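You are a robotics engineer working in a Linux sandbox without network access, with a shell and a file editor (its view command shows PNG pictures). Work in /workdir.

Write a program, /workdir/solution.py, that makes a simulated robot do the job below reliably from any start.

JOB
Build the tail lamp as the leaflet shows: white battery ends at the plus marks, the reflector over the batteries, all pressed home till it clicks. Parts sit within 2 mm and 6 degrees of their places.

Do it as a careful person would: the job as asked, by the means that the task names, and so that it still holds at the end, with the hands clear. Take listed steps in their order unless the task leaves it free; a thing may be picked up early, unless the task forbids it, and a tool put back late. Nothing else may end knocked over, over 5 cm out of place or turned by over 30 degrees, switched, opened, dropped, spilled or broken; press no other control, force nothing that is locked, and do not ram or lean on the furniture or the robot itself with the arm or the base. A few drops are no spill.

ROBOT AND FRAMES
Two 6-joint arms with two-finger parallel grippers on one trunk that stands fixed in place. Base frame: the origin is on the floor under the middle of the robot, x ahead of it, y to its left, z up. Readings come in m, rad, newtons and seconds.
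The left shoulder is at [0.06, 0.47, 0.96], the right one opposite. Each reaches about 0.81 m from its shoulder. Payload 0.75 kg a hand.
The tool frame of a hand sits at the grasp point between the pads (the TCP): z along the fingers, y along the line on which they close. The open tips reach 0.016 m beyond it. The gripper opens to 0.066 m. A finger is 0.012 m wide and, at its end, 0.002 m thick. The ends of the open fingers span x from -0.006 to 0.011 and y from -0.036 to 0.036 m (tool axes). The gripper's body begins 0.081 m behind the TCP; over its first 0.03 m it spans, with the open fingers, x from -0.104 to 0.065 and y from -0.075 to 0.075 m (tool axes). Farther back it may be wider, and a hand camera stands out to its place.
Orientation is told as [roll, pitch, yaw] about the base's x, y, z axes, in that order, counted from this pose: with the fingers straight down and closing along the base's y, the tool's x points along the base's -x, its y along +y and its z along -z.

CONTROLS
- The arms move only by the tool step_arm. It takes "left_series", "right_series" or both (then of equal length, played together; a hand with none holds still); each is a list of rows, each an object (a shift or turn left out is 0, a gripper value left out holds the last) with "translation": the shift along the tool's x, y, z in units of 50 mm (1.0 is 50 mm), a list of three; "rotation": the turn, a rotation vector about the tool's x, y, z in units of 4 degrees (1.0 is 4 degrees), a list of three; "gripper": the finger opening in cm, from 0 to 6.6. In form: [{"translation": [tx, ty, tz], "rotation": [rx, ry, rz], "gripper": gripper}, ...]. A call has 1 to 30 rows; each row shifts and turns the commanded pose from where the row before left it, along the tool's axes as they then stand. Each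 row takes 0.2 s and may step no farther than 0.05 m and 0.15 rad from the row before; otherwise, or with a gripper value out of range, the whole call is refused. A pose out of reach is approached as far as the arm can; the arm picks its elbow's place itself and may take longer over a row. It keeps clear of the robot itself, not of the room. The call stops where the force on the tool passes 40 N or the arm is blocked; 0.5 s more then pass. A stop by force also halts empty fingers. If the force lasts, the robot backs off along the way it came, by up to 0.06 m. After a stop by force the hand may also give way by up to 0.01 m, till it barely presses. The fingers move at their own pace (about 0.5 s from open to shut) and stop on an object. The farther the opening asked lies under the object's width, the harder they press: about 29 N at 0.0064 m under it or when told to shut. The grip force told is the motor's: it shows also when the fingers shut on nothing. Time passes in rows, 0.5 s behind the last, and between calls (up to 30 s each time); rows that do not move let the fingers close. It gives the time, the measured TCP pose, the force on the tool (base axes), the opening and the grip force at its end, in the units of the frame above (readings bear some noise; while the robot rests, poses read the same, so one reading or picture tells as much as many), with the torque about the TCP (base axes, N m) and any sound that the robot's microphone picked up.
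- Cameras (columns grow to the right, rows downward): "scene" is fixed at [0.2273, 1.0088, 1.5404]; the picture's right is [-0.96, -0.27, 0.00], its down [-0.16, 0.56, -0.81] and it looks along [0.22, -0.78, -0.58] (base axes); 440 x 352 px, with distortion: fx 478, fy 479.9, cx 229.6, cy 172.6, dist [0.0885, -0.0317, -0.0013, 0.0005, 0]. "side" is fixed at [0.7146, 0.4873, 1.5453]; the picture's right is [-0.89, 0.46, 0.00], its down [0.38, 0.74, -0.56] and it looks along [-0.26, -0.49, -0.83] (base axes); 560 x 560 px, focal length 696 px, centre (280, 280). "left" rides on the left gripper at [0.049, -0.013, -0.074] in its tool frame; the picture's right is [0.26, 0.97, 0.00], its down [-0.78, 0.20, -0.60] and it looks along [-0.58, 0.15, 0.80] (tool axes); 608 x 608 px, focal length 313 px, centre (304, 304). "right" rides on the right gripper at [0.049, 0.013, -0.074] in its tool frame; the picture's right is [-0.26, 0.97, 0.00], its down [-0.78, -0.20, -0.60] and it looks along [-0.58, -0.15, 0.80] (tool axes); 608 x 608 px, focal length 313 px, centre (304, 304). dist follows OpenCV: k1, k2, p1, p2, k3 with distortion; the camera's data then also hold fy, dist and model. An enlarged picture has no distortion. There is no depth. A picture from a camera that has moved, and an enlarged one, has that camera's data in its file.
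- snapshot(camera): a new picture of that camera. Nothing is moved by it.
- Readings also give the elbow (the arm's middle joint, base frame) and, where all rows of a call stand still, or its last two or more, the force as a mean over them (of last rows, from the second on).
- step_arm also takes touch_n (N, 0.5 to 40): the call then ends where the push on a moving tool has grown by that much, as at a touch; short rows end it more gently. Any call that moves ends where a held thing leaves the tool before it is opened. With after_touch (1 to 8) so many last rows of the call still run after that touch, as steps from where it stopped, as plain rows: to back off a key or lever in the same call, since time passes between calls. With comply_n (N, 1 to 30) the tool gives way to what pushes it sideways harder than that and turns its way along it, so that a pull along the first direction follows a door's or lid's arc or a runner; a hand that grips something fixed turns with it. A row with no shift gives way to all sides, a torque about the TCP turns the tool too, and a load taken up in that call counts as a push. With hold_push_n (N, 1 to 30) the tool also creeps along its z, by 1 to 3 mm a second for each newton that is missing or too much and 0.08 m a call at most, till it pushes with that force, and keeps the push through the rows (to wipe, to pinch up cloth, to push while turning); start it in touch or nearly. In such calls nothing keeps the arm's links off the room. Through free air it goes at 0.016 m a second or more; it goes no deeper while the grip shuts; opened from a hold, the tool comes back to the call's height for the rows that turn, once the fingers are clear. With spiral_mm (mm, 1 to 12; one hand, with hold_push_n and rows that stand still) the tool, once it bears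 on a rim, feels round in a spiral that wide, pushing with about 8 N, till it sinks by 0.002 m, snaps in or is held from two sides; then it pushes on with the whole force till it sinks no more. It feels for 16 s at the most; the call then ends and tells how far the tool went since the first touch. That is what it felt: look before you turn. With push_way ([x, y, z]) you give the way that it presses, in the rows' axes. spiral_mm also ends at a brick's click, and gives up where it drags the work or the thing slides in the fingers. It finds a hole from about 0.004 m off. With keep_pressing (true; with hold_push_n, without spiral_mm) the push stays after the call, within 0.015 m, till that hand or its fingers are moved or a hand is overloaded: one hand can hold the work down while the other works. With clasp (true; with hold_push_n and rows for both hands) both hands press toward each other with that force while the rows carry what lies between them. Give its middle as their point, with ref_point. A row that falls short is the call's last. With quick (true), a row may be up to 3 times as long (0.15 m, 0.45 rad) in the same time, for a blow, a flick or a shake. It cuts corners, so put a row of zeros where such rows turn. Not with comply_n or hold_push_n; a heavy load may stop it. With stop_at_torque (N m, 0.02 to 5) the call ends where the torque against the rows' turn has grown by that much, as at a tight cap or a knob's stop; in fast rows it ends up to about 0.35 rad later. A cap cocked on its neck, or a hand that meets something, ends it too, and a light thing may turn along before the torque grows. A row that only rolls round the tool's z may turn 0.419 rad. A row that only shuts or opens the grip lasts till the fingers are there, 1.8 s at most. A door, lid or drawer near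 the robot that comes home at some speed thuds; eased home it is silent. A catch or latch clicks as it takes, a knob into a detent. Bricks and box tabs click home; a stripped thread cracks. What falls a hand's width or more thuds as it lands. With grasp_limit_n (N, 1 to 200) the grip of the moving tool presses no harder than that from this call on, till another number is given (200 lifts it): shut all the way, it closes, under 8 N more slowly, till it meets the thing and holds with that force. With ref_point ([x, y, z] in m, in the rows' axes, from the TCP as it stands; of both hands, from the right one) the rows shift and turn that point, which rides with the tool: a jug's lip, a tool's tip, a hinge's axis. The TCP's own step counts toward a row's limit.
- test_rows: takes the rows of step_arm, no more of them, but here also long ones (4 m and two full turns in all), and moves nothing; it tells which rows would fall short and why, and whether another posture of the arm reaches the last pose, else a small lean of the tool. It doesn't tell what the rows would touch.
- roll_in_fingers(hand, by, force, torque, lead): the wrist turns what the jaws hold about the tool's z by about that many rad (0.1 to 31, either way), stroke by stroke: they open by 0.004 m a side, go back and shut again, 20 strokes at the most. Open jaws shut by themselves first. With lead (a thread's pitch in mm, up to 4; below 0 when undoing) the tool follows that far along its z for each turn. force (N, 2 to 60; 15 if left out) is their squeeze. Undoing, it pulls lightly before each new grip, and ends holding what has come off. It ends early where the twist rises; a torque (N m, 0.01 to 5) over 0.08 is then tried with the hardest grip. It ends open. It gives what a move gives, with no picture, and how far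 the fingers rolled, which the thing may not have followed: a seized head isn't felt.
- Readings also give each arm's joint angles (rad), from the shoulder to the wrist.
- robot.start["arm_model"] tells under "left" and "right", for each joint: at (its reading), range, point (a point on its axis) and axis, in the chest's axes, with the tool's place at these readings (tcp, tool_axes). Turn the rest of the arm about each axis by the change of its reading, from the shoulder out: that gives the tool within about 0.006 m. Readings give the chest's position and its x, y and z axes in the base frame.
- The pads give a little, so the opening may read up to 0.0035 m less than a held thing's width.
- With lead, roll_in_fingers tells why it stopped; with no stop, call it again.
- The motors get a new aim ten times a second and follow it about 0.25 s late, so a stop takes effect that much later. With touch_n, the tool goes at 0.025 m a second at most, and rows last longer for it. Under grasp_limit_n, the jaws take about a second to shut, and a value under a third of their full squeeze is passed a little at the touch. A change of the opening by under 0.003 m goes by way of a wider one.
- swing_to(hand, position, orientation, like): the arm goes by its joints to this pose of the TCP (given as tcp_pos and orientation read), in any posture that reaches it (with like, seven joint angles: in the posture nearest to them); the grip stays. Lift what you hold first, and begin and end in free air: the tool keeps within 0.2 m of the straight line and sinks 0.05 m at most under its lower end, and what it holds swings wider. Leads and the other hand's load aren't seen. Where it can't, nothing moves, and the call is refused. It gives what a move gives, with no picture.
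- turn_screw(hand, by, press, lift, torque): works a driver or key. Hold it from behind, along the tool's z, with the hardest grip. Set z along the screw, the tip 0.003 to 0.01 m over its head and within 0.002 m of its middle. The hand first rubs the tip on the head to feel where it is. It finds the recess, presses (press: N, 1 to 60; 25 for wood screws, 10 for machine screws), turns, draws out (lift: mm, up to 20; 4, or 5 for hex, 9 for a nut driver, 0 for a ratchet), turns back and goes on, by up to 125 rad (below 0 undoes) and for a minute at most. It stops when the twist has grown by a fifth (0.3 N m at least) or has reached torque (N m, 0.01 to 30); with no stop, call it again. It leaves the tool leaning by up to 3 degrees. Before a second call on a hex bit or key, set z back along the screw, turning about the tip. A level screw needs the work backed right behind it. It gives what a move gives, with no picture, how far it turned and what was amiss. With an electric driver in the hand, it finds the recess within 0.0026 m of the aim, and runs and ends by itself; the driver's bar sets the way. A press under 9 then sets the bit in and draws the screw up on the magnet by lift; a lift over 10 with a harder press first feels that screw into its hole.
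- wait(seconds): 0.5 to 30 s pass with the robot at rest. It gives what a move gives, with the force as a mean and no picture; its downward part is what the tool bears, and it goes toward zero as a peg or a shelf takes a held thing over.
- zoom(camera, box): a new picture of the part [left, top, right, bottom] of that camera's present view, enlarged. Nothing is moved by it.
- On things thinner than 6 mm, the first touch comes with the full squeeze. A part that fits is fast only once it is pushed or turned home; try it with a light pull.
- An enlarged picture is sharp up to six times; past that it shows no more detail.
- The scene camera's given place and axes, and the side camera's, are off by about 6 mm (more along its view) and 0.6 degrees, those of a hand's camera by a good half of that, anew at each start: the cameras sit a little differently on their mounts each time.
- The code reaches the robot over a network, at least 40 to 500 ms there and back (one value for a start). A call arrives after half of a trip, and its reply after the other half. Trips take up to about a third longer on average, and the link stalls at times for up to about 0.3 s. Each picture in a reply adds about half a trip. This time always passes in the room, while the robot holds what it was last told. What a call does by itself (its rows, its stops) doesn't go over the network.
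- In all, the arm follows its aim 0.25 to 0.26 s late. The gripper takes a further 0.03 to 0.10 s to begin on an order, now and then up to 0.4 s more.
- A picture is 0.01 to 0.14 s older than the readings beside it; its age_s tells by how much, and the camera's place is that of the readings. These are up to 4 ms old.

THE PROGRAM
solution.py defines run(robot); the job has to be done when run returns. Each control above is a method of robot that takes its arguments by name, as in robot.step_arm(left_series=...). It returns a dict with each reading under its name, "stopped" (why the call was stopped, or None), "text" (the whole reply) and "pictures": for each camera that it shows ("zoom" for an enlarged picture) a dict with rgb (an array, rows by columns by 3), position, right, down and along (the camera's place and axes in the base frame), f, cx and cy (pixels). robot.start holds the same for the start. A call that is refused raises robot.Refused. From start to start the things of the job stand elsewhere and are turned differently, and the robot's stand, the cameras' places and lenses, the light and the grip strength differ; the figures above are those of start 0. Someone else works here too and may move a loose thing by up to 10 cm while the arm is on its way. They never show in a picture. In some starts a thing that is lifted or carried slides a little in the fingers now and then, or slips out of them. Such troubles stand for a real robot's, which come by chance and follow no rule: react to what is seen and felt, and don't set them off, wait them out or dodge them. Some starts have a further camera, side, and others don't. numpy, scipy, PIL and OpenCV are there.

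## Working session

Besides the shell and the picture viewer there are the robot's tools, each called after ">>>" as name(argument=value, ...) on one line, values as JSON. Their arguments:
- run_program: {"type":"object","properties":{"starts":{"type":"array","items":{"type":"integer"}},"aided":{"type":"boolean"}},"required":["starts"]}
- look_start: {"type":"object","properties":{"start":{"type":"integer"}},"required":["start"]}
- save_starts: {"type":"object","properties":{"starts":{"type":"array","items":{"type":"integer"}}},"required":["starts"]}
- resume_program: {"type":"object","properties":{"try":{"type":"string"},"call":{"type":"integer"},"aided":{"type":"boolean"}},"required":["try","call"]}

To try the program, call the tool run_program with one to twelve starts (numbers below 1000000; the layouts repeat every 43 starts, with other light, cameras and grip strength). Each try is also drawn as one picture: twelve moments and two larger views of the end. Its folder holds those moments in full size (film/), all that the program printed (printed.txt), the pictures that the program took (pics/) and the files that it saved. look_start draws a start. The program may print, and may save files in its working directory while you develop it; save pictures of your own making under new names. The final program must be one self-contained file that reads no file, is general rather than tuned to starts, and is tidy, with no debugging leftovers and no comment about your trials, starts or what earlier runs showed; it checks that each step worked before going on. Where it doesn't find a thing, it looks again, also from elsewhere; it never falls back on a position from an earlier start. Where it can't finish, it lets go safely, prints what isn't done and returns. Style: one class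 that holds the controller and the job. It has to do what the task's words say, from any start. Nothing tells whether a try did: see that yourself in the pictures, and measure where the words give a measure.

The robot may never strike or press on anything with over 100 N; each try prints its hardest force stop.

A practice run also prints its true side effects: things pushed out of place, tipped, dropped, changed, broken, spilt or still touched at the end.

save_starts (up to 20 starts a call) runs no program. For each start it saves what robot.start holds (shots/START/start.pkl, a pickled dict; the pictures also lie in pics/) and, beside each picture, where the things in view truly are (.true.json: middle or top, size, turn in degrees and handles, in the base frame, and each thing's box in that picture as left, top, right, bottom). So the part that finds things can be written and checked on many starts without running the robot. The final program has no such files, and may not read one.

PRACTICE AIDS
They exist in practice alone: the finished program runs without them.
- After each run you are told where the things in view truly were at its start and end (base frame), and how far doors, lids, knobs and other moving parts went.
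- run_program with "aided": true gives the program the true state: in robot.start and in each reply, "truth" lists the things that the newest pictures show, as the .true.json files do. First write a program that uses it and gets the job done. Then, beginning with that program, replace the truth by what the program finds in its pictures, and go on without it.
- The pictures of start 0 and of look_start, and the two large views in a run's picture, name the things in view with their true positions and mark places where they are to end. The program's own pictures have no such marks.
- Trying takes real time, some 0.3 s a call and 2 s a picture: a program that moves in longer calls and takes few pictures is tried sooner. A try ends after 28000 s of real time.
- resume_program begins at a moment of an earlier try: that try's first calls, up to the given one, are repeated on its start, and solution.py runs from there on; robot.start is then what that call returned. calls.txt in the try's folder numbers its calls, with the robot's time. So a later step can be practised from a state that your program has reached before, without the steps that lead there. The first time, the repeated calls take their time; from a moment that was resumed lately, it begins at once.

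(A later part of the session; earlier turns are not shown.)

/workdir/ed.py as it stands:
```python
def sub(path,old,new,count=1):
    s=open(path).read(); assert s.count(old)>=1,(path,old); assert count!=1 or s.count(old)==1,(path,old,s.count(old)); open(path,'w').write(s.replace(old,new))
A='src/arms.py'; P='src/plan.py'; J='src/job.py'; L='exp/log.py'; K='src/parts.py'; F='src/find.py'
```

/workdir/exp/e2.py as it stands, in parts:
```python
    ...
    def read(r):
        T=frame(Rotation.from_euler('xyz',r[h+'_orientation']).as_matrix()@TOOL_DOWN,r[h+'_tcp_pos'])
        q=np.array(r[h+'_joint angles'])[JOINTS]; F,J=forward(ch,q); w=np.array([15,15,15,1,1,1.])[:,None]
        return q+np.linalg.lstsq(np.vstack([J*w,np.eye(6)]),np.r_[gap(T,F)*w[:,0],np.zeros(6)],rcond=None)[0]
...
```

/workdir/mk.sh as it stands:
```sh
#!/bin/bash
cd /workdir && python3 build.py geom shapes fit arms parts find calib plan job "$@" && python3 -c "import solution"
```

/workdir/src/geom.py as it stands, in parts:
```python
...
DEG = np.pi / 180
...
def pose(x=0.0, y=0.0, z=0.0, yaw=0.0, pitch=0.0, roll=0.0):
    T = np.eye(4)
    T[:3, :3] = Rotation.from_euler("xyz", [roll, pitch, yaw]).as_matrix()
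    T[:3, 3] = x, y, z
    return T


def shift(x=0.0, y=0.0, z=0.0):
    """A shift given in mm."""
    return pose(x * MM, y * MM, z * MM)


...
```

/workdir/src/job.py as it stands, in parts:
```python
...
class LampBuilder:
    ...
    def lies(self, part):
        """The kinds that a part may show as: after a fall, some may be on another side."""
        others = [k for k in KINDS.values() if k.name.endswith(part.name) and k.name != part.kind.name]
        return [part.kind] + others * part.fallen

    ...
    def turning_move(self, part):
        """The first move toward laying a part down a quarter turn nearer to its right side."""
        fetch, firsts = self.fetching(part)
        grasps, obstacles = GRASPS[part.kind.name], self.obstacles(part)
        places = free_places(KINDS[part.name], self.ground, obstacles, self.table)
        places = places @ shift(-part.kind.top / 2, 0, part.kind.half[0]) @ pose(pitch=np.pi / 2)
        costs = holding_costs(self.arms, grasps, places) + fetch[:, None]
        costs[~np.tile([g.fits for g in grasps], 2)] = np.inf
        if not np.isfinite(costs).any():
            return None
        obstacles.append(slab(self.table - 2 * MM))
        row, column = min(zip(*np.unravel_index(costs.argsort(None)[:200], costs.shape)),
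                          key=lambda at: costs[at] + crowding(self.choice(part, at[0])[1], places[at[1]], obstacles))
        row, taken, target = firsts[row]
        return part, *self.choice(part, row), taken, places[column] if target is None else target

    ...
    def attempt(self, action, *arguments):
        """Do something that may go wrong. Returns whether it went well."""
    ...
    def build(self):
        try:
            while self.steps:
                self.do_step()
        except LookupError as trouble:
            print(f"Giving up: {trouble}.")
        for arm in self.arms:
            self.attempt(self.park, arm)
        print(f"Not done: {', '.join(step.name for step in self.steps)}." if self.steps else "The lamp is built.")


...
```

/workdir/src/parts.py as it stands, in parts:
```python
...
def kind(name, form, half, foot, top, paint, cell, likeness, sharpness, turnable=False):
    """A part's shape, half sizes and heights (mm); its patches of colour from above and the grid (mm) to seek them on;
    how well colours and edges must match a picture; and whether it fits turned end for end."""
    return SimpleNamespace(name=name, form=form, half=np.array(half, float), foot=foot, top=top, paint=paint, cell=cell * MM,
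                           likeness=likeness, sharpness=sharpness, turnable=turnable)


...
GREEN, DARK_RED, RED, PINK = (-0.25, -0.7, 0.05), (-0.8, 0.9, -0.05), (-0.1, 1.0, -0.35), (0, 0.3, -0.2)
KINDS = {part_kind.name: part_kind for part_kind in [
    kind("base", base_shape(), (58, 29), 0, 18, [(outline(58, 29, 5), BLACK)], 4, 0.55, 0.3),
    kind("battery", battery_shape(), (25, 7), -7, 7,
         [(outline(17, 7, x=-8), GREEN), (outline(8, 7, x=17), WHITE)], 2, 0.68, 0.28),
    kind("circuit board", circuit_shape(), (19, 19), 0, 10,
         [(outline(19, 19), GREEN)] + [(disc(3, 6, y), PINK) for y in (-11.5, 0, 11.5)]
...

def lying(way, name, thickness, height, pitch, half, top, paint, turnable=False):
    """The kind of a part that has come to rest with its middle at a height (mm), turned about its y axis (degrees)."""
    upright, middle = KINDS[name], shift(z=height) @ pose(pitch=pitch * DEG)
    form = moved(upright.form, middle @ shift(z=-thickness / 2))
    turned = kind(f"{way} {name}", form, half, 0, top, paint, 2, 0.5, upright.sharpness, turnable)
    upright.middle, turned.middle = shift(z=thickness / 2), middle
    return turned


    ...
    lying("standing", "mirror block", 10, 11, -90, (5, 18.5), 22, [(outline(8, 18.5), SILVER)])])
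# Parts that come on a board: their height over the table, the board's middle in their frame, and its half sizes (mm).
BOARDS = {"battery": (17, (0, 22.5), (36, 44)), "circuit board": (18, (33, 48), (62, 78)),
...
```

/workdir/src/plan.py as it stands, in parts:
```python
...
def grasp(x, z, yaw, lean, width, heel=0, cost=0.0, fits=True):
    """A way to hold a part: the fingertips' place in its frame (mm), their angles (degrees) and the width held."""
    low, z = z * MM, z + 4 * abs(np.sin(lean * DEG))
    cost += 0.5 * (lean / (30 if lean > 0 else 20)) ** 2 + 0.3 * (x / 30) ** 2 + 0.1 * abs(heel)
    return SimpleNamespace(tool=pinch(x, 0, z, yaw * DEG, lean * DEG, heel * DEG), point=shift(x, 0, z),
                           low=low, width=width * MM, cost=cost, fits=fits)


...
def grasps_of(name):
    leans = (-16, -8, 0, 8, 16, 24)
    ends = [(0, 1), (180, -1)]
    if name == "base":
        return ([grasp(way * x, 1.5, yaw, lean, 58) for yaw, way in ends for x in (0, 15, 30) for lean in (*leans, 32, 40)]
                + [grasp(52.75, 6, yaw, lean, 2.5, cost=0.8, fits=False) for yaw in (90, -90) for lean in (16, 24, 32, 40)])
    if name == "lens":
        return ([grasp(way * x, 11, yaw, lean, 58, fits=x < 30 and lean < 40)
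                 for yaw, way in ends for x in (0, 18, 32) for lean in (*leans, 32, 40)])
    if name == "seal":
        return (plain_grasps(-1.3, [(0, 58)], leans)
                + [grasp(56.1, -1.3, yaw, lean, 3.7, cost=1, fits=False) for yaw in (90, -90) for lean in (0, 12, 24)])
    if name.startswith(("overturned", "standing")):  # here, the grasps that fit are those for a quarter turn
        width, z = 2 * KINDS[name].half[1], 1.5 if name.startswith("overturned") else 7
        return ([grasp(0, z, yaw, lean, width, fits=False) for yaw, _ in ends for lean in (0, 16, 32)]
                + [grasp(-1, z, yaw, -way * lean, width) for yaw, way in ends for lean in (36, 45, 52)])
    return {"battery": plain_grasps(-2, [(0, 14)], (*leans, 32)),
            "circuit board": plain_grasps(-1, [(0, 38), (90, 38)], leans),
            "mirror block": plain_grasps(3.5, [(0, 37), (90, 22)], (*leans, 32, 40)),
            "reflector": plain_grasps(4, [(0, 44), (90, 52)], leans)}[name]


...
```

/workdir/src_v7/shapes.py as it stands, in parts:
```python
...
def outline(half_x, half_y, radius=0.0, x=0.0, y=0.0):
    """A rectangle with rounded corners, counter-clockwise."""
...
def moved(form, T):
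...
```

```bash
cd /workdir; cp -r src src_v8; python3 - <<'EOF'
from ed import *
s=open(K).read()
a=s.index('def lying('); b=s.index('# Parts that come on a board')
s=s[:a]+'''def overturned(upright, thickness, height, pitch, half, top, paint):
    """The kind of a flat part that has come to rest with its middle at a height (mm), turned about its y axis (degrees)."""
    middle = shift(z=height) @ pose(pitch=pitch * DEG)
    form = moved(upright.form, middle @ shift(z=-thickness / 2))
    turned = kind(f"overturned {upright.name}", form, half, 0, top, paint, 2, upright.likeness, upright.sharpness)
    upright.middle, turned.middle = shift(z=thickness / 2), middle
    return turned


KINDS["overturned circuit board"] = overturned(KINDS["circuit board"], 1.6, 7.1, 197.2, (18.5, 19), 13.5, [(outline(18, 19), GREEN)])
'''+s[b:]
open(K,'w').write(s)
sub(P,'''    if name.startswith(("overturned", "standing")):  # here, the grasps that fit are those for a quarter turn
        width, z = 2 * KINDS[name].half[1], 1.5 if name.startswith("overturned") else 7
        return ([grasp(0, z, yaw, lean, width, fits=False) for yaw, _ in ends for lean in (0, 16, 32)]
                + [grasp(-1, z, yaw, -way * lean, width) for yaw, way in ends for lean in (36, 45, 52)])
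''','''    if name == "overturned circuit board":  # here, the grasps that fit are those for a quarter turn
        return ([grasp(0, 1.5, yaw, lean, 38, fits=False) for yaw, _ in ends for lean in (0, 16, 32)]
                + [grasp(-1, 1.5, yaw, -way * lean, 38) for yaw, way in ends for lean in (36, 45, 52)])
''')
sub(J,'"""The kinds that a part may show as: after a fall, some may be on another side."""','"""The kinds that a part may show as: after a fall, the circuit board may be on its other side."""')
sub(J,'"""The first move toward laying a part down a quarter turn nearer to its right side."""','"""The first move toward setting an overturned part on its edge, from where it falls on its right side."""')
sub(J,'''            print(f"Giving up: {trouble}.")
        for arm in self.arms:''','''            print(f"Giving up: {trouble}.")
            for arm in self.arms:
                self.attempt(self.free_hand, arm)
        for arm in self.arms:''')
EOF
./mk.sh exp/log.py; grep -E "cand|Trouble|sight" runs/029_start50/log.txt | sed -n '/Trouble/,+14p' | cut -c1-250 | head -50
```

```text
Trouble: the lens can't be made out from close by.
 268   sight base far True 0.54/1759[-0.1 -0.   0.  -0.1  0.2  0. ] 0.54/1759[ 1.2 -0.7  0.  -0.4  0.3  2.6] (366 -17 738.3 -102°)
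 270   sight lens far False 0.08/708[-0.1  1.1 -0.6 -0.3  0.1 -0.7] 0.03/527[ 2.  -1.2 -0.4 -0.   0.1  0.5] (480 -116 736.7 -135°)
 272   sight lens far False 0.07/712[-1.8  1.7  0.5 -0.2  0.  -1. ] 0.05/553[-2.7 -4.4 -0.4  0.  -0.6 -1.4] (480 -116 736.7 -135°)
Trouble: the lens is not where it was.
 281   cand lens 0.34/739 0.62/724 0.62/724 | lens(487 -38 737.1 -136°)1.33/0.62
 284   cand lens 0.44/452 0.63/675 0.63/675 | lens(489 -39 738.6 -136°)1.22/0.63
 288   cand lens 0.26/683 0.64/584 0.64/584 | lens(488 -36 737.5 -136°)1.37/0.64
 291   cand lens 0.32/732 0.63/664 0.63/664 | lens(488 -36 737.1 -136°)1.40/0.63
 294   cand lens 0.34/776 0.66/754 0.66/754 | lens(488 -38 736.8 -136°)1.56/0.66
 296   sight base far True 0.52/1493[-0.8  0.2  0.8 -0.2 -0.2 -0.1] 0.52/1493[ 4.3  0.5  0.8 -0.4 -0.1  2.4] (365 -17 739.5 -103°)
 298   sight lens far True 0.68/599[ 1.6 -0.8 -0.6  0.1 -0.1  0.2] 0.68/599[ 3.  -0.9 -0.6  0.1  0.  -1.1] 0.68/599[-0.  0. -0.  0. -0. -0.] (487 -38 737.6 -136°)
 301   sight lens near True 0.63/643[-0.3 -0.1  0.3 -0.1  0.2 -0. ] 0.63/642[ 0.2 -0.1  0.1 -0.2  0.1  0. ] (487 -38 737.9 -136°)
 331   sight base far True 0.56/935[-0.1  1.6 -1.2  0.5 -0.1  0.2] 0.56/935[-5.6 -5.  -1.2  0.2  0.1  1.2] (363 -17 737.6 -104°)
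 333   sight reflector far True 0.59/241[-2.1 -0.   0.  -0.   0.   0.1] 0.59/241[ 0.9  0.1  0.  -0.   0.2 -4.1] (426 182 756.3 -94°)
```

>>> run_program(starts=[55,56,57,58,59,60,61,62,63,64,65,66])

```text
start 55: the program ran to its end; ended at 756 s after 309 calls; force stops 0; side effects: none; picture: runs/030_start55/film.png
truly, at the start (base frame, m): lamp base middle [0.579, 0.076, 0.749], turned -146.0 degrees; mirror block middle [0.341, -0.101, 0.745], turned 126.0 degrees; white seal middle [0.404, 0.092, 0.759], turned -86.0 degrees; green battery middle [0.409, -0.112, 0.757], turned -99.0 degrees; green battery middle [0.453, -0.119, 0.757], turned 81.0 degrees; circuit board middle [0.318, 0.12, 0.763], turned -86.0 degrees; red lens middle [0.604, -0.171, 0.753], turned 106.0 degrees; red reflector middle [0.323, 0.056, 0.761], turned -86.0 degrees; ribbed board middle [0.369, 0.089, 0.749], turned -86.0 degrees; ribbed board middle [0.431, -0.116, 0.748], turned -99.0 degrees; dome nut middle [0.576, 0.333, 0.756], turned -90.0 degrees; leaflet middle [0.767, -0.008, 0.873], turned -91.0 degrees; pedal end plate middle [0.626, 0.365, 0.759], turned -90.0 degrees
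truly, at the end (base frame, m): lamp base middle [0.327, -0.02, 0.749], turned -177.0 degrees; mirror block middle [0.293, -0.021, 0.759], turned -176.0 degrees; white seal middle [0.327, -0.02, 0.746], turned 3.0 degrees; green battery middle [0.349, -0.006, 0.755], turned -178.0 degrees; green battery middle [0.351, -0.032, 0.755], turned -177.0 degrees; circuit board middle [0.298, -0.021, 0.757], turned -176.0 degrees; red lens middle [0.327, -0.02, 0.761], turned -177.0 degrees; red reflector middle [0.353, -0.018, 0.775], turned -177.0 degrees; ribbed board middle [0.433, -0.116, 0.748], turned -99.0 degrees; ribbed board middle [0.368, 0.089, 0.749], turned -86.0 degrees; dome nut middle [0.576, 0.333, 0.756], turned -90.0 degrees
The lamp is built.
 troubles 0

start 56: the program ran to its end; ended at 835 s after 366 calls; force stops 0; side effects: none; picture: runs/030_start56/film.png
truly, at the start (base frame, m): lamp base middle [0.53, -0.026, 0.749], turned -147.0 degrees; mirror block middle [0.418, 0.089, 0.745], turned -110.0 degrees; white seal middle [0.385, 0.2, 0.759], turned -117.0 degrees; green battery middle [0.319, -0.017, 0.757], turned -56.0 degrees; green battery middle [0.357, 0.008, 0.757], turned 124.0 degrees; circuit board middle [0.327, 0.269, 0.763], turned -117.0 degrees; red lens middle [0.534, -0.137, 0.753], turned 11.0 degrees; red reflector middle [0.297, 0.212, 0.761], turned -117.0 degrees; ribbed board middle [0.353, 0.217, 0.749], turned -117.0 degrees; ribbed board middle [0.338, -0.004, 0.748], turned -56.0 degrees; dome nut middle [0.526, 0.383, 0.756], turned -90.0 degrees; dome nut middle [0.526, 0.447, 0.756], turned -90.0 degrees; pedal end plate middle [0.576, 0.415, 0.759], turned -90.0 degrees;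 amber reflector middle [0.63, 0.383, 0.78], turned 0.0 degrees; peg board middle [0.608, 0.415, 0.752], turned -90.0 degrees; leaflet middle [0.736, 0.067, 0.873], turned -86.0 degrees
truly, at the end (base frame, m): lamp base middle [0.443, 0.294, 0.749], turned -41.0 degrees; mirror block middle [0.469, 0.271, 0.759], turned -40.0 degrees; white seal middle [0.443, 0.294, 0.746], turned -41.0 degrees; green battery middle [0.417, 0.299, 0.754], turned -42.0 degrees; green battery middle [0.434, 0.319, 0.755], turned -42.0 degrees; circuit board middle [0.465, 0.275, 0.757], turned -41.0 degrees; red lens middle [0.443, 0.294, 0.761], turned -41.0 degrees; red reflector middle [0.423, 0.311, 0.775], turned -41.0 degrees; ribbed board middle [0.353, 0.217, 0.749], turned -117.0 degrees; dome nut middle [0.526, 0.383, 0.756], turned -90.0 degrees; dome nut middle [0.526, 0.447, 0.756], turned -90.0 degrees; dust cap middle [0.498, 0.57, 0.75], turned -90.0 degrees; pedal end plate middle [0.576, 0.415, 0.759], turned -90.0 degrees; peg board middle [0.608, 0.415, 0.752], turned -90.0 degrees; amber reflector middle [0.63, 0.383, 0.78], turned 0.0 degrees; amber reflector middle [0.63, 0.447, 0.78], turned 0.0 degrees
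The lamp is built.
 troubles 0

start 57: the program ran to its end; ended at 745 s after 292 calls; force stops 0; side effects: none; picture: runs/030_start57/film.png
truly, at the start (base frame, m): lamp base middle [0.433, -0.043, 0.749], turned 106.0 degrees; mirror block middle [0.48, 0.059, 0.745], turned -132.0 degrees; white seal middle [0.422, 0.214, 0.759], turned -81.0 degrees; green battery middle [0.298, -0.104, 0.757], turned -86.0 degrees; green battery middle [0.343, -0.101, 0.757], turned 94.0 degrees; circuit board middle [0.334, 0.234, 0.763], turned -81.0 degrees; red lens middle [0.329, 0.027, 0.753], turned 95.0 degrees; red reflector middle [0.344, 0.171, 0.761], turned -81.0 degrees; ribbed board middle [0.32, -0.103, 0.748], turned -86.0 degrees; ribbed board middle [0.387, 0.208, 0.749], turned -81.0 degrees
truly, at the end (base frame, m): lamp base middle [0.415, 0.348, 0.749], turned 159.0 degrees; mirror block middle [0.382, 0.361, 0.759], turned -21.0 degrees; white seal middle [0.415, 0.349, 0.746], turned -21.0 degrees; green battery middle [0.441, 0.352, 0.754], turned 160.0 degrees; green battery middle [0.431, 0.328, 0.754], turned 159.0 degrees; circuit board middle [0.388, 0.359, 0.757], turned 158.0 degrees; red lens middle [0.415, 0.348, 0.761], turned 158.0 degrees; red reflector middle [0.439, 0.339, 0.775], turned -22.0 degrees; ribbed board middle [0.387, 0.208, 0.749], turned -81.0 degrees; dome nut middle [0.526, 0.383, 0.756], turned -90.0 degrees; dome nut middle [0.526, 0.447, 0.756], turned -90.0 degrees; dust cap middle [0.498, 0.57, 0.75], turned -90.0 degrees; ribbed board middle [0.318, -0.103, 0.748], turned -86.0 degrees; pedal end plate middle [0.576, 0.415, 0.759], turned -90.0 degrees; peg board middle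 [0.608, 0.415, 0.752], turned -90.0 degrees; amber reflector middle [0.63, 0.383, 0.78], turned 0.0 degrees
The lamp is built.
 troubles 1

start 58: the program ran to its end; ended at 851 s after 325 calls; force stops 0; side effects: none; picture: runs/030_start58/film.png
truly, at the start (base frame, m): lamp base middle [0.293, -0.008, 0.749], turned -94.0 degrees; mirror block middle [0.203, 0.148, 0.745], turned -122.0 degrees; white seal middle [0.429, 0.146, 0.759], turned -88.0 degrees; green battery middle [0.291, -0.128, 0.757], turned -109.0 degrees; green battery middle [0.334, -0.143, 0.757], turned 71.0 degrees; circuit board middle [0.344, 0.177, 0.763], turned -88.0 degrees; red lens middle [0.457, -0.048, 0.753], turned -122.0 degrees; red reflector middle [0.346, 0.113, 0.761], turned -88.0 degrees; ribbed board middle [0.393, 0.145, 0.749], turned -88.0 degrees; ribbed board middle [0.313, -0.136, 0.748], turned -109.0 degrees; dome nut middle [0.476, 0.333, 0.756], turned -90.0 degrees; leaflet middle [0.686, 0.06, 0.873], turned -100.0 degrees; amber reflector middle [0.58, 0.333, 0.78], turned 0.0 degrees; pedal end plate middle [0.526, 0.365, 0.759], turned -90.0 degrees; dome nut middle [0.476, 0.397, 0.756], turned -90.0 degrees
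truly, at the end (base frame, m): lamp base middle [0.282, -0.01, 0.749], turned -98.0 degrees; white seal middle [0.282, -0.01, 0.746], turned -98.0 degrees; green battery middle [0.273, 0.015, 0.755], turned -97.0 degrees; green battery middle [0.298, 0.011, 0.754], turned -97.0 degrees; circuit board middle [0.279, -0.039, 0.757], turned -98.0 degrees; red lens middle [0.282, -0.01, 0.761], turned -98.0 degrees; red reflector middle [0.286, 0.016, 0.775], turned -98.0 degrees; dome nut middle [0.476, 0.397, 0.756], turned -90.0 degrees; dust cap middle [0.448, 0.52, 0.75], turned -90.0 degrees; dome nut middle [0.476, 0.333, 0.756], turned -90.0 degrees; ribbed board middle [0.316, -0.137, 0.748], turned -109.0 degrees; pedal end plate middle [0.526, 0.365, 0.759], turned -90.0 degrees; ribbed board middle [0.393, 0.145, 0.749], turned -88.0 degrees; amber reflector middle [0.58, 0.397, 0.78], turned 0.0 degrees; peg board middle [0.558, 0.365, 0.752], turned -90.0 degrees; amber reflector middle [0.58, 0.333, 0.78], turned 0.0 degrees
The lamp is built.
 troubles 0

start 59: the program ran to its end; ended at 733 s after 309 calls; force stops 0; side effects: none; picture: runs/030_start59/film.png
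truly, at the start (base frame, m): lamp base middle [0.326, 0.064, 0.749], turned 109.0 degrees; mirror block middle [0.469, 0.212, 0.745], turned -13.0 degrees; white seal middle [0.367, 0.263, 0.759], turned -62.0 degrees; green battery middle [0.322, -0.076, 0.757], turned -77.0 degrees; green battery middle [0.366, -0.066, 0.757], turned 103.0 degrees; circuit board middle [0.277, 0.253, 0.763], turned -62.0 degrees; red lens middle [0.502, -0.019, 0.753], turned -41.0 degrees; red reflector middle [0.307, 0.197, 0.761], turned -62.0 degrees; ribbed board middle [0.335, 0.246, 0.749], turned -62.0 degrees; ribbed board middle [0.344, -0.071, 0.748], turned -77.0 degrees; dome nut middle [0.526, 0.433, 0.756], turned -90.0 degrees; leaflet middle [0.699, 0.092, 0.873], turned -87.0 degrees; pedal end plate middle [0.576, 0.465, 0.759], turned -90.0 degrees; dome nut middle [0.526, 0.497, 0.756], turned -90.0 degrees; amber reflector middle [0.63, 0.433, 0.78], turned 0.0 degrees; peg board middle [0.608, 0.465, 0.752], turned -90.0 degrees
truly, at the end (base frame, m): lamp base middle [0.332, 0.075, 0.749], turned 111.0 degrees; mirror block middle [0.32, 0.107, 0.759], turned -69.0 degrees; white seal middle [0.332, 0.075, 0.746], turned -69.0 degrees; green battery middle [0.328, 0.049, 0.755], turned 111.0 degrees; green battery middle [0.353, 0.058, 0.755], turned 112.0 degrees; circuit board middle [0.322, 0.102, 0.757], turned 111.0 degrees; red lens middle [0.332, 0.075, 0.761], turned 110.0 degrees; red reflector middle [0.341, 0.051, 0.775], turned -70.0 degrees; ribbed board middle [0.335, 0.246, 0.749], turned -62.0 degrees; dome nut middle [0.526, 0.433, 0.756], turned -90.0 degrees; dome nut middle [0.526, 0.497, 0.756], turned -90.0 degrees; pedal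 end plate middle [0.576, 0.465, 0.759], turned -90.0 degrees; dust cap middle [0.498, 0.62, 0.75], turned -90.0 degrees; ribbed board middle [0.342, -0.071, 0.748], turned -77.0 degrees; amber reflector middle [0.63, 0.433, 0.78], turned 0.0 degrees; peg board middle [0.608, 0.465, 0.752], turned -90.0 degrees
The lamp is built.
 troubles 0

start 60: the program ran to its end; ended at 1043 s after 399 calls; force stops 0; side effects: none; picture: runs/030_start60/film.png
truly, at the start (base frame, m): lamp base middle [0.487, 0.059, 0.749], turned -116.0 degrees; mirror block middle [0.276, 0.029, 0.745], turned 38.0 degrees; white seal middle [0.363, 0.185, 0.759], turned -93.0 degrees; green battery middle [0.297, -0.095, 0.757], turned -71.0 degrees; green battery middle [0.34, -0.08, 0.757], turned 109.0 degrees; circuit board middle [0.281, 0.223, 0.763], turned -93.0 degrees; red lens middle [0.5, -0.122, 0.753], turned -67.0 degrees; red reflector middle [0.278, 0.159, 0.761], turned -93.0 degrees; ribbed board middle [0.319, -0.088, 0.748], turned -71.0 degrees; ribbed board middle [0.327, 0.187, 0.749], turned -93.0 degrees; dome nut middle [0.526, 0.383, 0.756], turned -90.0 degrees; leaflet middle [0.736, 0.117, 0.873], turned -86.0 degrees
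truly, at the end (base frame, m): lamp base middle [0.374, 0.023, 0.749], turned -95.0 degrees; mirror block middle [0.371, -0.012, 0.759], turned 85.0 degrees; white seal middle [0.374, 0.023, 0.746], turned -95.0 degrees; green battery middle [0.389, 0.045, 0.754], turned -97.0 degrees; green battery middle [0.363, 0.047, 0.754], turned -95.0 degrees; circuit board middle [0.371, -0.006, 0.757], turned -95.0 degrees; red lens middle [0.374, 0.023, 0.761], turned -95.0 degrees; red reflector middle [0.376, 0.049, 0.775], turned -96.0 degrees; ribbed board middle [0.327, 0.187, 0.749], turned -93.0 degrees; dome nut middle [0.526, 0.383, 0.756], turned -90.0 degrees; dome nut middle [0.526, 0.447, 0.756], turned -90.0 degrees; dust cap middle [0.498, 0.57, 0.75], turned -90.0 degrees; pedal end plate middle [0.576, 0.415, 0.759], turned -90.0 degrees; ribbed board middle [0.321, -0.086, 0.748], turned -71.0 degrees; peg board middle [0.608, 0.415, 0.752], turned -90.0 degrees; amber reflector middle [0.63, 0.383, 0.78], turned 0.0 degrees
The lamp is built.
 troubles 3

start 61: the program ran to its end; ended at 802 s after 354 calls; force stops 0; side effects: none; picture: runs/030_start61/film.png
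truly, at the start (base frame, m): lamp base middle [0.514, 0.043, 0.749], turned 143.0 degrees; mirror block middle [0.254, -0.218, 0.745], turned -55.0 degrees; white seal middle [0.37, 0.022, 0.759], turned -96.0 degrees; green battery middle [0.329, -0.185, 0.757], turned -106.0 degrees; green battery middle [0.372, -0.198, 0.757], turned 74.0 degrees; circuit board middle [0.289, 0.064, 0.763], turned -96.0 degrees; red lens middle [0.486, -0.181, 0.753], turned 179.0 degrees; red reflector middle [0.283, 0.0, 0.761], turned -96.0 degrees; ribbed board middle [0.334, 0.026, 0.749], turned -96.0 degrees; ribbed board middle [0.351, -0.192, 0.748], turned -106.0 degrees; dome nut middle [0.526, 0.283, 0.756], turned -90.0 degrees; dome nut middle [0.526, 0.347, 0.756], turned -90.0 degrees; pedal end plate middle [0.576, 0.315, 0.759], turned -90.0 degrees; amber reflector middle [0.63, 0.283, 0.78], turned 0.0 degrees; leaflet middle [0.711, -0.025, 0.873], turned -94.0 degrees; peg board middle [0.608, 0.315, 0.752], turned -90.0 degrees
truly, at the end (base frame, m): lamp base middle [0.376, -0.097, 0.749], turned 163.0 degrees; mirror block middle [0.343, -0.086, 0.759], turned -17.0 degrees; white seal middle [0.375, -0.097, 0.746], turned 163.0 degrees; green battery middle [0.401, -0.091, 0.754], turned 163.0 degrees; green battery middle [0.394, -0.116, 0.754], turned 164.0 degrees; circuit board middle [0.348, -0.088, 0.757], turned 163.0 degrees; red lens middle [0.376, -0.097, 0.761], turned 163.0 degrees; red reflector middle [0.401, -0.104, 0.775], turned 162.0 degrees; ribbed board middle [0.349, -0.191, 0.748], turned -106.0 degrees; dust cap middle [0.498, 0.47, 0.75], turned -90.0 degrees; dome nut middle [0.526, 0.347, 0.756], turned -90.0 degrees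; dome nut middle [0.526, 0.283, 0.756], turned -90.0 degrees; pedal end plate middle [0.576, 0.315, 0.759], turned -90.0 degrees; amber reflector middle [0.63, 0.347, 0.78], turned 0.0 degrees; peg board middle [0.608, 0.315, 0.752], turned -90.0 degrees; amber reflector middle [0.63, 0.283, 0.78], turned 0.0 degrees
The lamp is built.
 troubles 1

start 62: the program ran to its end; ended at 1095 s after 410 calls; force stops 0; side effects: none; picture: runs/030_start62/film.png
truly, at the start (base frame, m): lamp base middle [0.529, -0.056, 0.749], turned 0.0 degrees; mirror block middle [0.519, 0.064, 0.745], turned 8.0 degrees; white seal middle [0.426, 0.108, 0.759], turned -83.0 degrees; green battery middle [0.374, -0.079, 0.757], turned -110.0 degrees; green battery middle [0.417, -0.094, 0.757], turned 70.0 degrees; circuit board middle [0.338, 0.131, 0.763], turned -83.0 degrees; red lens middle [0.517, -0.177, 0.753], turned 113.0 degrees; red reflector middle [0.346, 0.068, 0.761], turned -83.0 degrees; ribbed board middle [0.395, -0.087, 0.748], turned -110.0 degrees; ribbed board middle [0.39, 0.104, 0.749], turned -83.0 degrees
truly, at the end (base frame, m): lamp base middle [0.439, 0.232, 0.749], turned -166.0 degrees; mirror block middle [0.519, 0.064, 0.745], turned 8.0 degrees; white seal middle [0.426, 0.108, 0.759], turned -83.0 degrees; green battery middle [0.464, 0.224, 0.754], turned -166.0 degrees; green battery middle [0.458, 0.25, 0.754], turned -167.0 degrees; circuit board middle [0.411, 0.225, 0.757], turned -165.0 degrees; red lens middle [0.517, -0.177, 0.753], turned 113.0 degrees; red reflector middle [0.346, 0.068, 0.761], turned -83.0 degrees; dust cap middle [0.548, 0.47, 0.75], turned -90.0 degrees; dome nut middle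 [0.576, 0.347, 0.756], turned -90.0 degrees; ribbed board middle [0.39, 0.104, 0.749], turned -83.0 degrees; dome nut middle [0.576, 0.283, 0.756], turned -90.0 degrees; ribbed board middle [0.395, -0.087, 0.748], turned -110.0 degrees; pedal end plate middle [0.626, 0.315, 0.759], turned -90.0 degrees
Giving up: there is no way to bring the circuit board and the lamp together.
Not done: circuit board, mirror block, seal, lens, reflector.
 troubles 4

start 63: the program ran to its end; ended at 793 s after 344 calls; force stops 0; side effects: none; picture: runs/030_start63/film.png
truly, at the start (base frame, m): lamp base middle [0.42, 0.132, 0.749], turned -5.0 degrees; mirror block middle [0.289, 0.116, 0.745], turned -152.0 degrees; white seal middle [0.394, 0.304, 0.759], turned -67.0 degrees; green battery middle [0.386, -0.047, 0.757], turned -93.0 degrees; green battery middle [0.431, -0.049, 0.757], turned 87.0 degrees; circuit board middle [0.304, 0.302, 0.763], turned -67.0 degrees; red lens middle [0.515, -0.002, 0.753], turned -100.0 degrees; red reflector middle [0.329, 0.244, 0.761], turned -67.0 degrees; ribbed board middle [0.361, 0.29, 0.749], turned -67.0 degrees; ribbed board middle [0.409, -0.048, 0.748], turned -93.0 degrees; dome nut middle [0.526, 0.483, 0.756], turned -90.0 degrees; leaflet middle [0.713, 0.15, 0.873], turned -100.0 degrees; pedal end plate middle [0.576, 0.515, 0.759], turned -90.0 degrees; dome nut middle [0.526, 0.547, 0.756], turned -90.0 degrees; peg board middle [0.608, 0.515, 0.752], turned -90.0 degrees; rubber tread middle [0.684, 0.483, 0.781], turned -180.0 degrees
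truly, at the end (base frame, m): lamp base middle [0.297, -0.003, 0.749], turned -122.0 degrees; mirror block middle [0.278, -0.032, 0.759], turned -121.0 degrees; white seal middle [0.297, -0.003, 0.746], turned -122.0 degrees; green battery middle [0.298, 0.023, 0.754], turned -123.0 degrees; green battery middle [0.32, 0.01, 0.755], turned -123.0 degrees; circuit board middle [0.281, -0.028, 0.757], turned -122.0 degrees; red lens middle [0.297, -0.003, 0.761], turned -122.0 degrees; red reflector middle [0.311, 0.019, 0.775], turned -122.0 degrees; ribbed board middle [0.361, 0.29, 0.749], turned -67.0 degrees; dome nut middle [0.526, 0.483, 0.756], turned -90.0 degrees; dome nut middle [0.526, 0.547, 0.756], turned -90.0 degrees; pedal end plate middle [0.576, 0.515, 0.759], turned -90.0 degrees; dust cap middle [0.498, 0.67, 0.75], turned -90.0 degrees; ribbed board middle [0.41, -0.048, 0.748], turned -93.0 degrees; amber reflector middle [0.63, 0.483, 0.78], turned 0.0 degrees; peg board middle [0.608, 0.515, 0.752], turned -90.0 degrees
The lamp is built.
 troubles 0

start 64: the program ran to its end; ended at 1188 s after 466 calls; force stops 0; side effects: none; picture: runs/030_start64/film.png
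truly, at the start (base frame, m): lamp base middle [0.533, -0.105, 0.749], turned -176.0 degrees; mirror block middle [0.419, -0.01, 0.745], turned -94.0 degrees; white seal middle [0.528, 0.125, 0.759], turned -115.0 degrees; green battery middle [0.428, -0.222, 0.757], turned -71.0 degrees; green battery middle [0.471, -0.207, 0.757], turned 109.0 degrees; circuit board middle [0.465, 0.191, 0.763], turned -115.0 degrees; red lens middle [0.608, -0.227, 0.753], turned -72.0 degrees; red reflector middle [0.439, 0.133, 0.761], turned -115.0 degrees; ribbed board middle [0.45, -0.215, 0.748], turned -71.0 degrees; ribbed board middle [0.495, 0.14, 0.749], turned -115.0 degrees; dome nut middle [0.576, 0.283, 0.756], turned -90.0 degrees; leaflet middle [0.777, -0.013, 0.873], turned -89.0 degrees; dome nut middle [0.576, 0.347, 0.756], turned -90.0 degrees
truly, at the end (base frame, m): lamp base middle [0.432, 0.02, 0.749], turned -102.0 degrees; mirror block middle [0.425, -0.015, 0.759], turned 78.0 degrees; white seal middle [0.432, 0.019, 0.746], turned -102.0 degrees; green battery middle [0.45, 0.039, 0.754], turned -101.0 degrees; green battery middle [0.424, 0.045, 0.754], turned -102.0 degrees; circuit board middle [0.426, -0.009, 0.757], turned -102.0 degrees; red lens middle [0.432, 0.02, 0.761], turned -102.0 degrees; red reflector middle [0.438, 0.045, 0.775], turned -101.0 degrees; ribbed board middle [0.446, -0.216, 0.748], turned -71.0 degrees; dust cap middle [0.548, 0.47, 0.75], turned -90.0 degrees; dome nut middle [0.576, 0.347, 0.756], turned -90.0 degrees; dome nut middle [0.576, 0.283, 0.756], turned -90.0 degrees; ribbed board middle [0.495, 0.14, 0.749], turned -115.0 degrees; pedal end plate middle [0.626, 0.315, 0.759], turned -90.0 degrees
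The lamp is built.
 troubles 0

start 65: the program ran to its end; ended at 858 s after 369 calls; force stops 0; side effects: none; picture: runs/030_start65/film.png
truly, at the start (base frame, m): lamp base middle [0.61, -0.211, 0.749], turned -88.0 degrees; mirror block middle [0.522, -0.099, 0.745], turned -29.0 degrees; white seal middle [0.491, 0.035, 0.759], turned -79.0 degrees; green battery middle [0.321, -0.188, 0.757], turned -109.0 degrees; green battery middle [0.363, -0.203, 0.757], turned 71.0 degrees; circuit board middle [0.402, 0.052, 0.763], turned -79.0 degrees; red lens middle [0.528, -0.21, 0.753], turned -90.0 degrees; red reflector middle [0.414, -0.01, 0.761], turned -79.0 degrees; ribbed board middle [0.342, -0.196, 0.748], turned -109.0 degrees; ribbed board middle [0.455, 0.028, 0.749], turned -79.0 degrees
truly, at the end (base frame, m): lamp base middle [0.323, -0.026, 0.749], turned -88.0 degrees; mirror block middle [0.324, -0.061, 0.759], turned 93.0 degrees; white seal middle [0.323, -0.026, 0.746], turned -88.0 degrees; green battery middle [0.309, -0.003, 0.754], turned -88.0 degrees; green battery middle [0.335, -0.002, 0.755], turned -87.0 degrees; circuit board middle [0.324, -0.055, 0.757], turned -88.0 degrees; red lens middle [0.323, -0.026, 0.761], turned -88.0 degrees; red reflector middle [0.322, 0.0, 0.775], turned -88.0 degrees; ribbed board middle [0.341, -0.196, 0.748], turned -109.0 degrees; dust cap middle [0.548, 0.47, 0.75], turned -90.0 degrees; dome nut middle [0.576, 0.347, 0.756], turned -90.0 degrees; dome nut middle [0.576, 0.283, 0.756], turned -90.0 degrees; pedal end plate middle [0.626, 0.315, 0.759], turned -90.0 degrees
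The lamp is built.
 troubles 3

start 66: the program ran to its end; ended at 902 s after 391 calls; force stops 0; side effects: none; picture: runs/030_start66/film.png
truly, at the start (base frame, m): lamp base middle [0.547, -0.031, 0.749], turned 148.0 degrees; mirror block middle [0.527, 0.151, 0.745], turned 159.0 degrees; white seal middle [0.408, 0.02, 0.759], turned -106.0 degrees; green battery middle [0.419, -0.176, 0.757], turned -86.0 degrees; green battery middle [0.464, -0.173, 0.757], turned 94.0 degrees; circuit board middle [0.337, 0.076, 0.763], turned -106.0 degrees; red lens middle [0.609, -0.169, 0.753], turned 88.0 degrees; red reflector middle [0.319, 0.014, 0.761], turned -106.0 degrees; ribbed board middle [0.373, 0.03, 0.749], turned -106.0 degrees; dome nut middle [0.576, 0.333, 0.756], turned -90.0 degrees; ribbed board middle [0.441, -0.175, 0.748], turned -86.0 degrees; dome nut middle [0.576, 0.397, 0.756], turned -90.0 degrees; pedal end plate middle [0.626, 0.365, 0.759], turned -90.0 degrees; amber reflector middle [0.68, 0.333, 0.78], turned 0.0 degrees; leaflet middle [0.774, 0.061, 0.873], turned -94.0 degrees; peg board middle [0.658, 0.365, 0.752], turned -90.0 degrees
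truly, at the end (base frame, m): lamp base middle [0.33, -0.094, 0.749], turned 99.0 degrees; mirror block middle [0.325, -0.059, 0.759], turned 99.0 degrees; white seal middle [0.33, -0.093, 0.746], turned -82.0 degrees; green battery middle [0.321, -0.118, 0.754], turned 100.0 degrees; green battery middle [0.346, -0.115, 0.754], turned 100.0 degrees; circuit board middle [0.326, -0.065, 0.757], turned 99.0 degrees; red lens middle [0.33, -0.094, 0.761], turned 99.0 degrees; red reflector middle [0.334, -0.119, 0.775], turned -82.0 degrees; ribbed board middle [0.441, -0.175, 0.748], turned -86.0 degrees; dust cap middle [0.548, 0.52, 0.75], turned -90.0 degrees; dome nut middle [0.576, 0.397, 0.756], turned -90.0 degrees; dome nut middle [0.576, 0.333, 0.756], turned -90.0 degrees; pedal end plate middle [0.626, 0.365, 0.759], turned -90.0 degrees
The lamp is built.
 troubles 1
```

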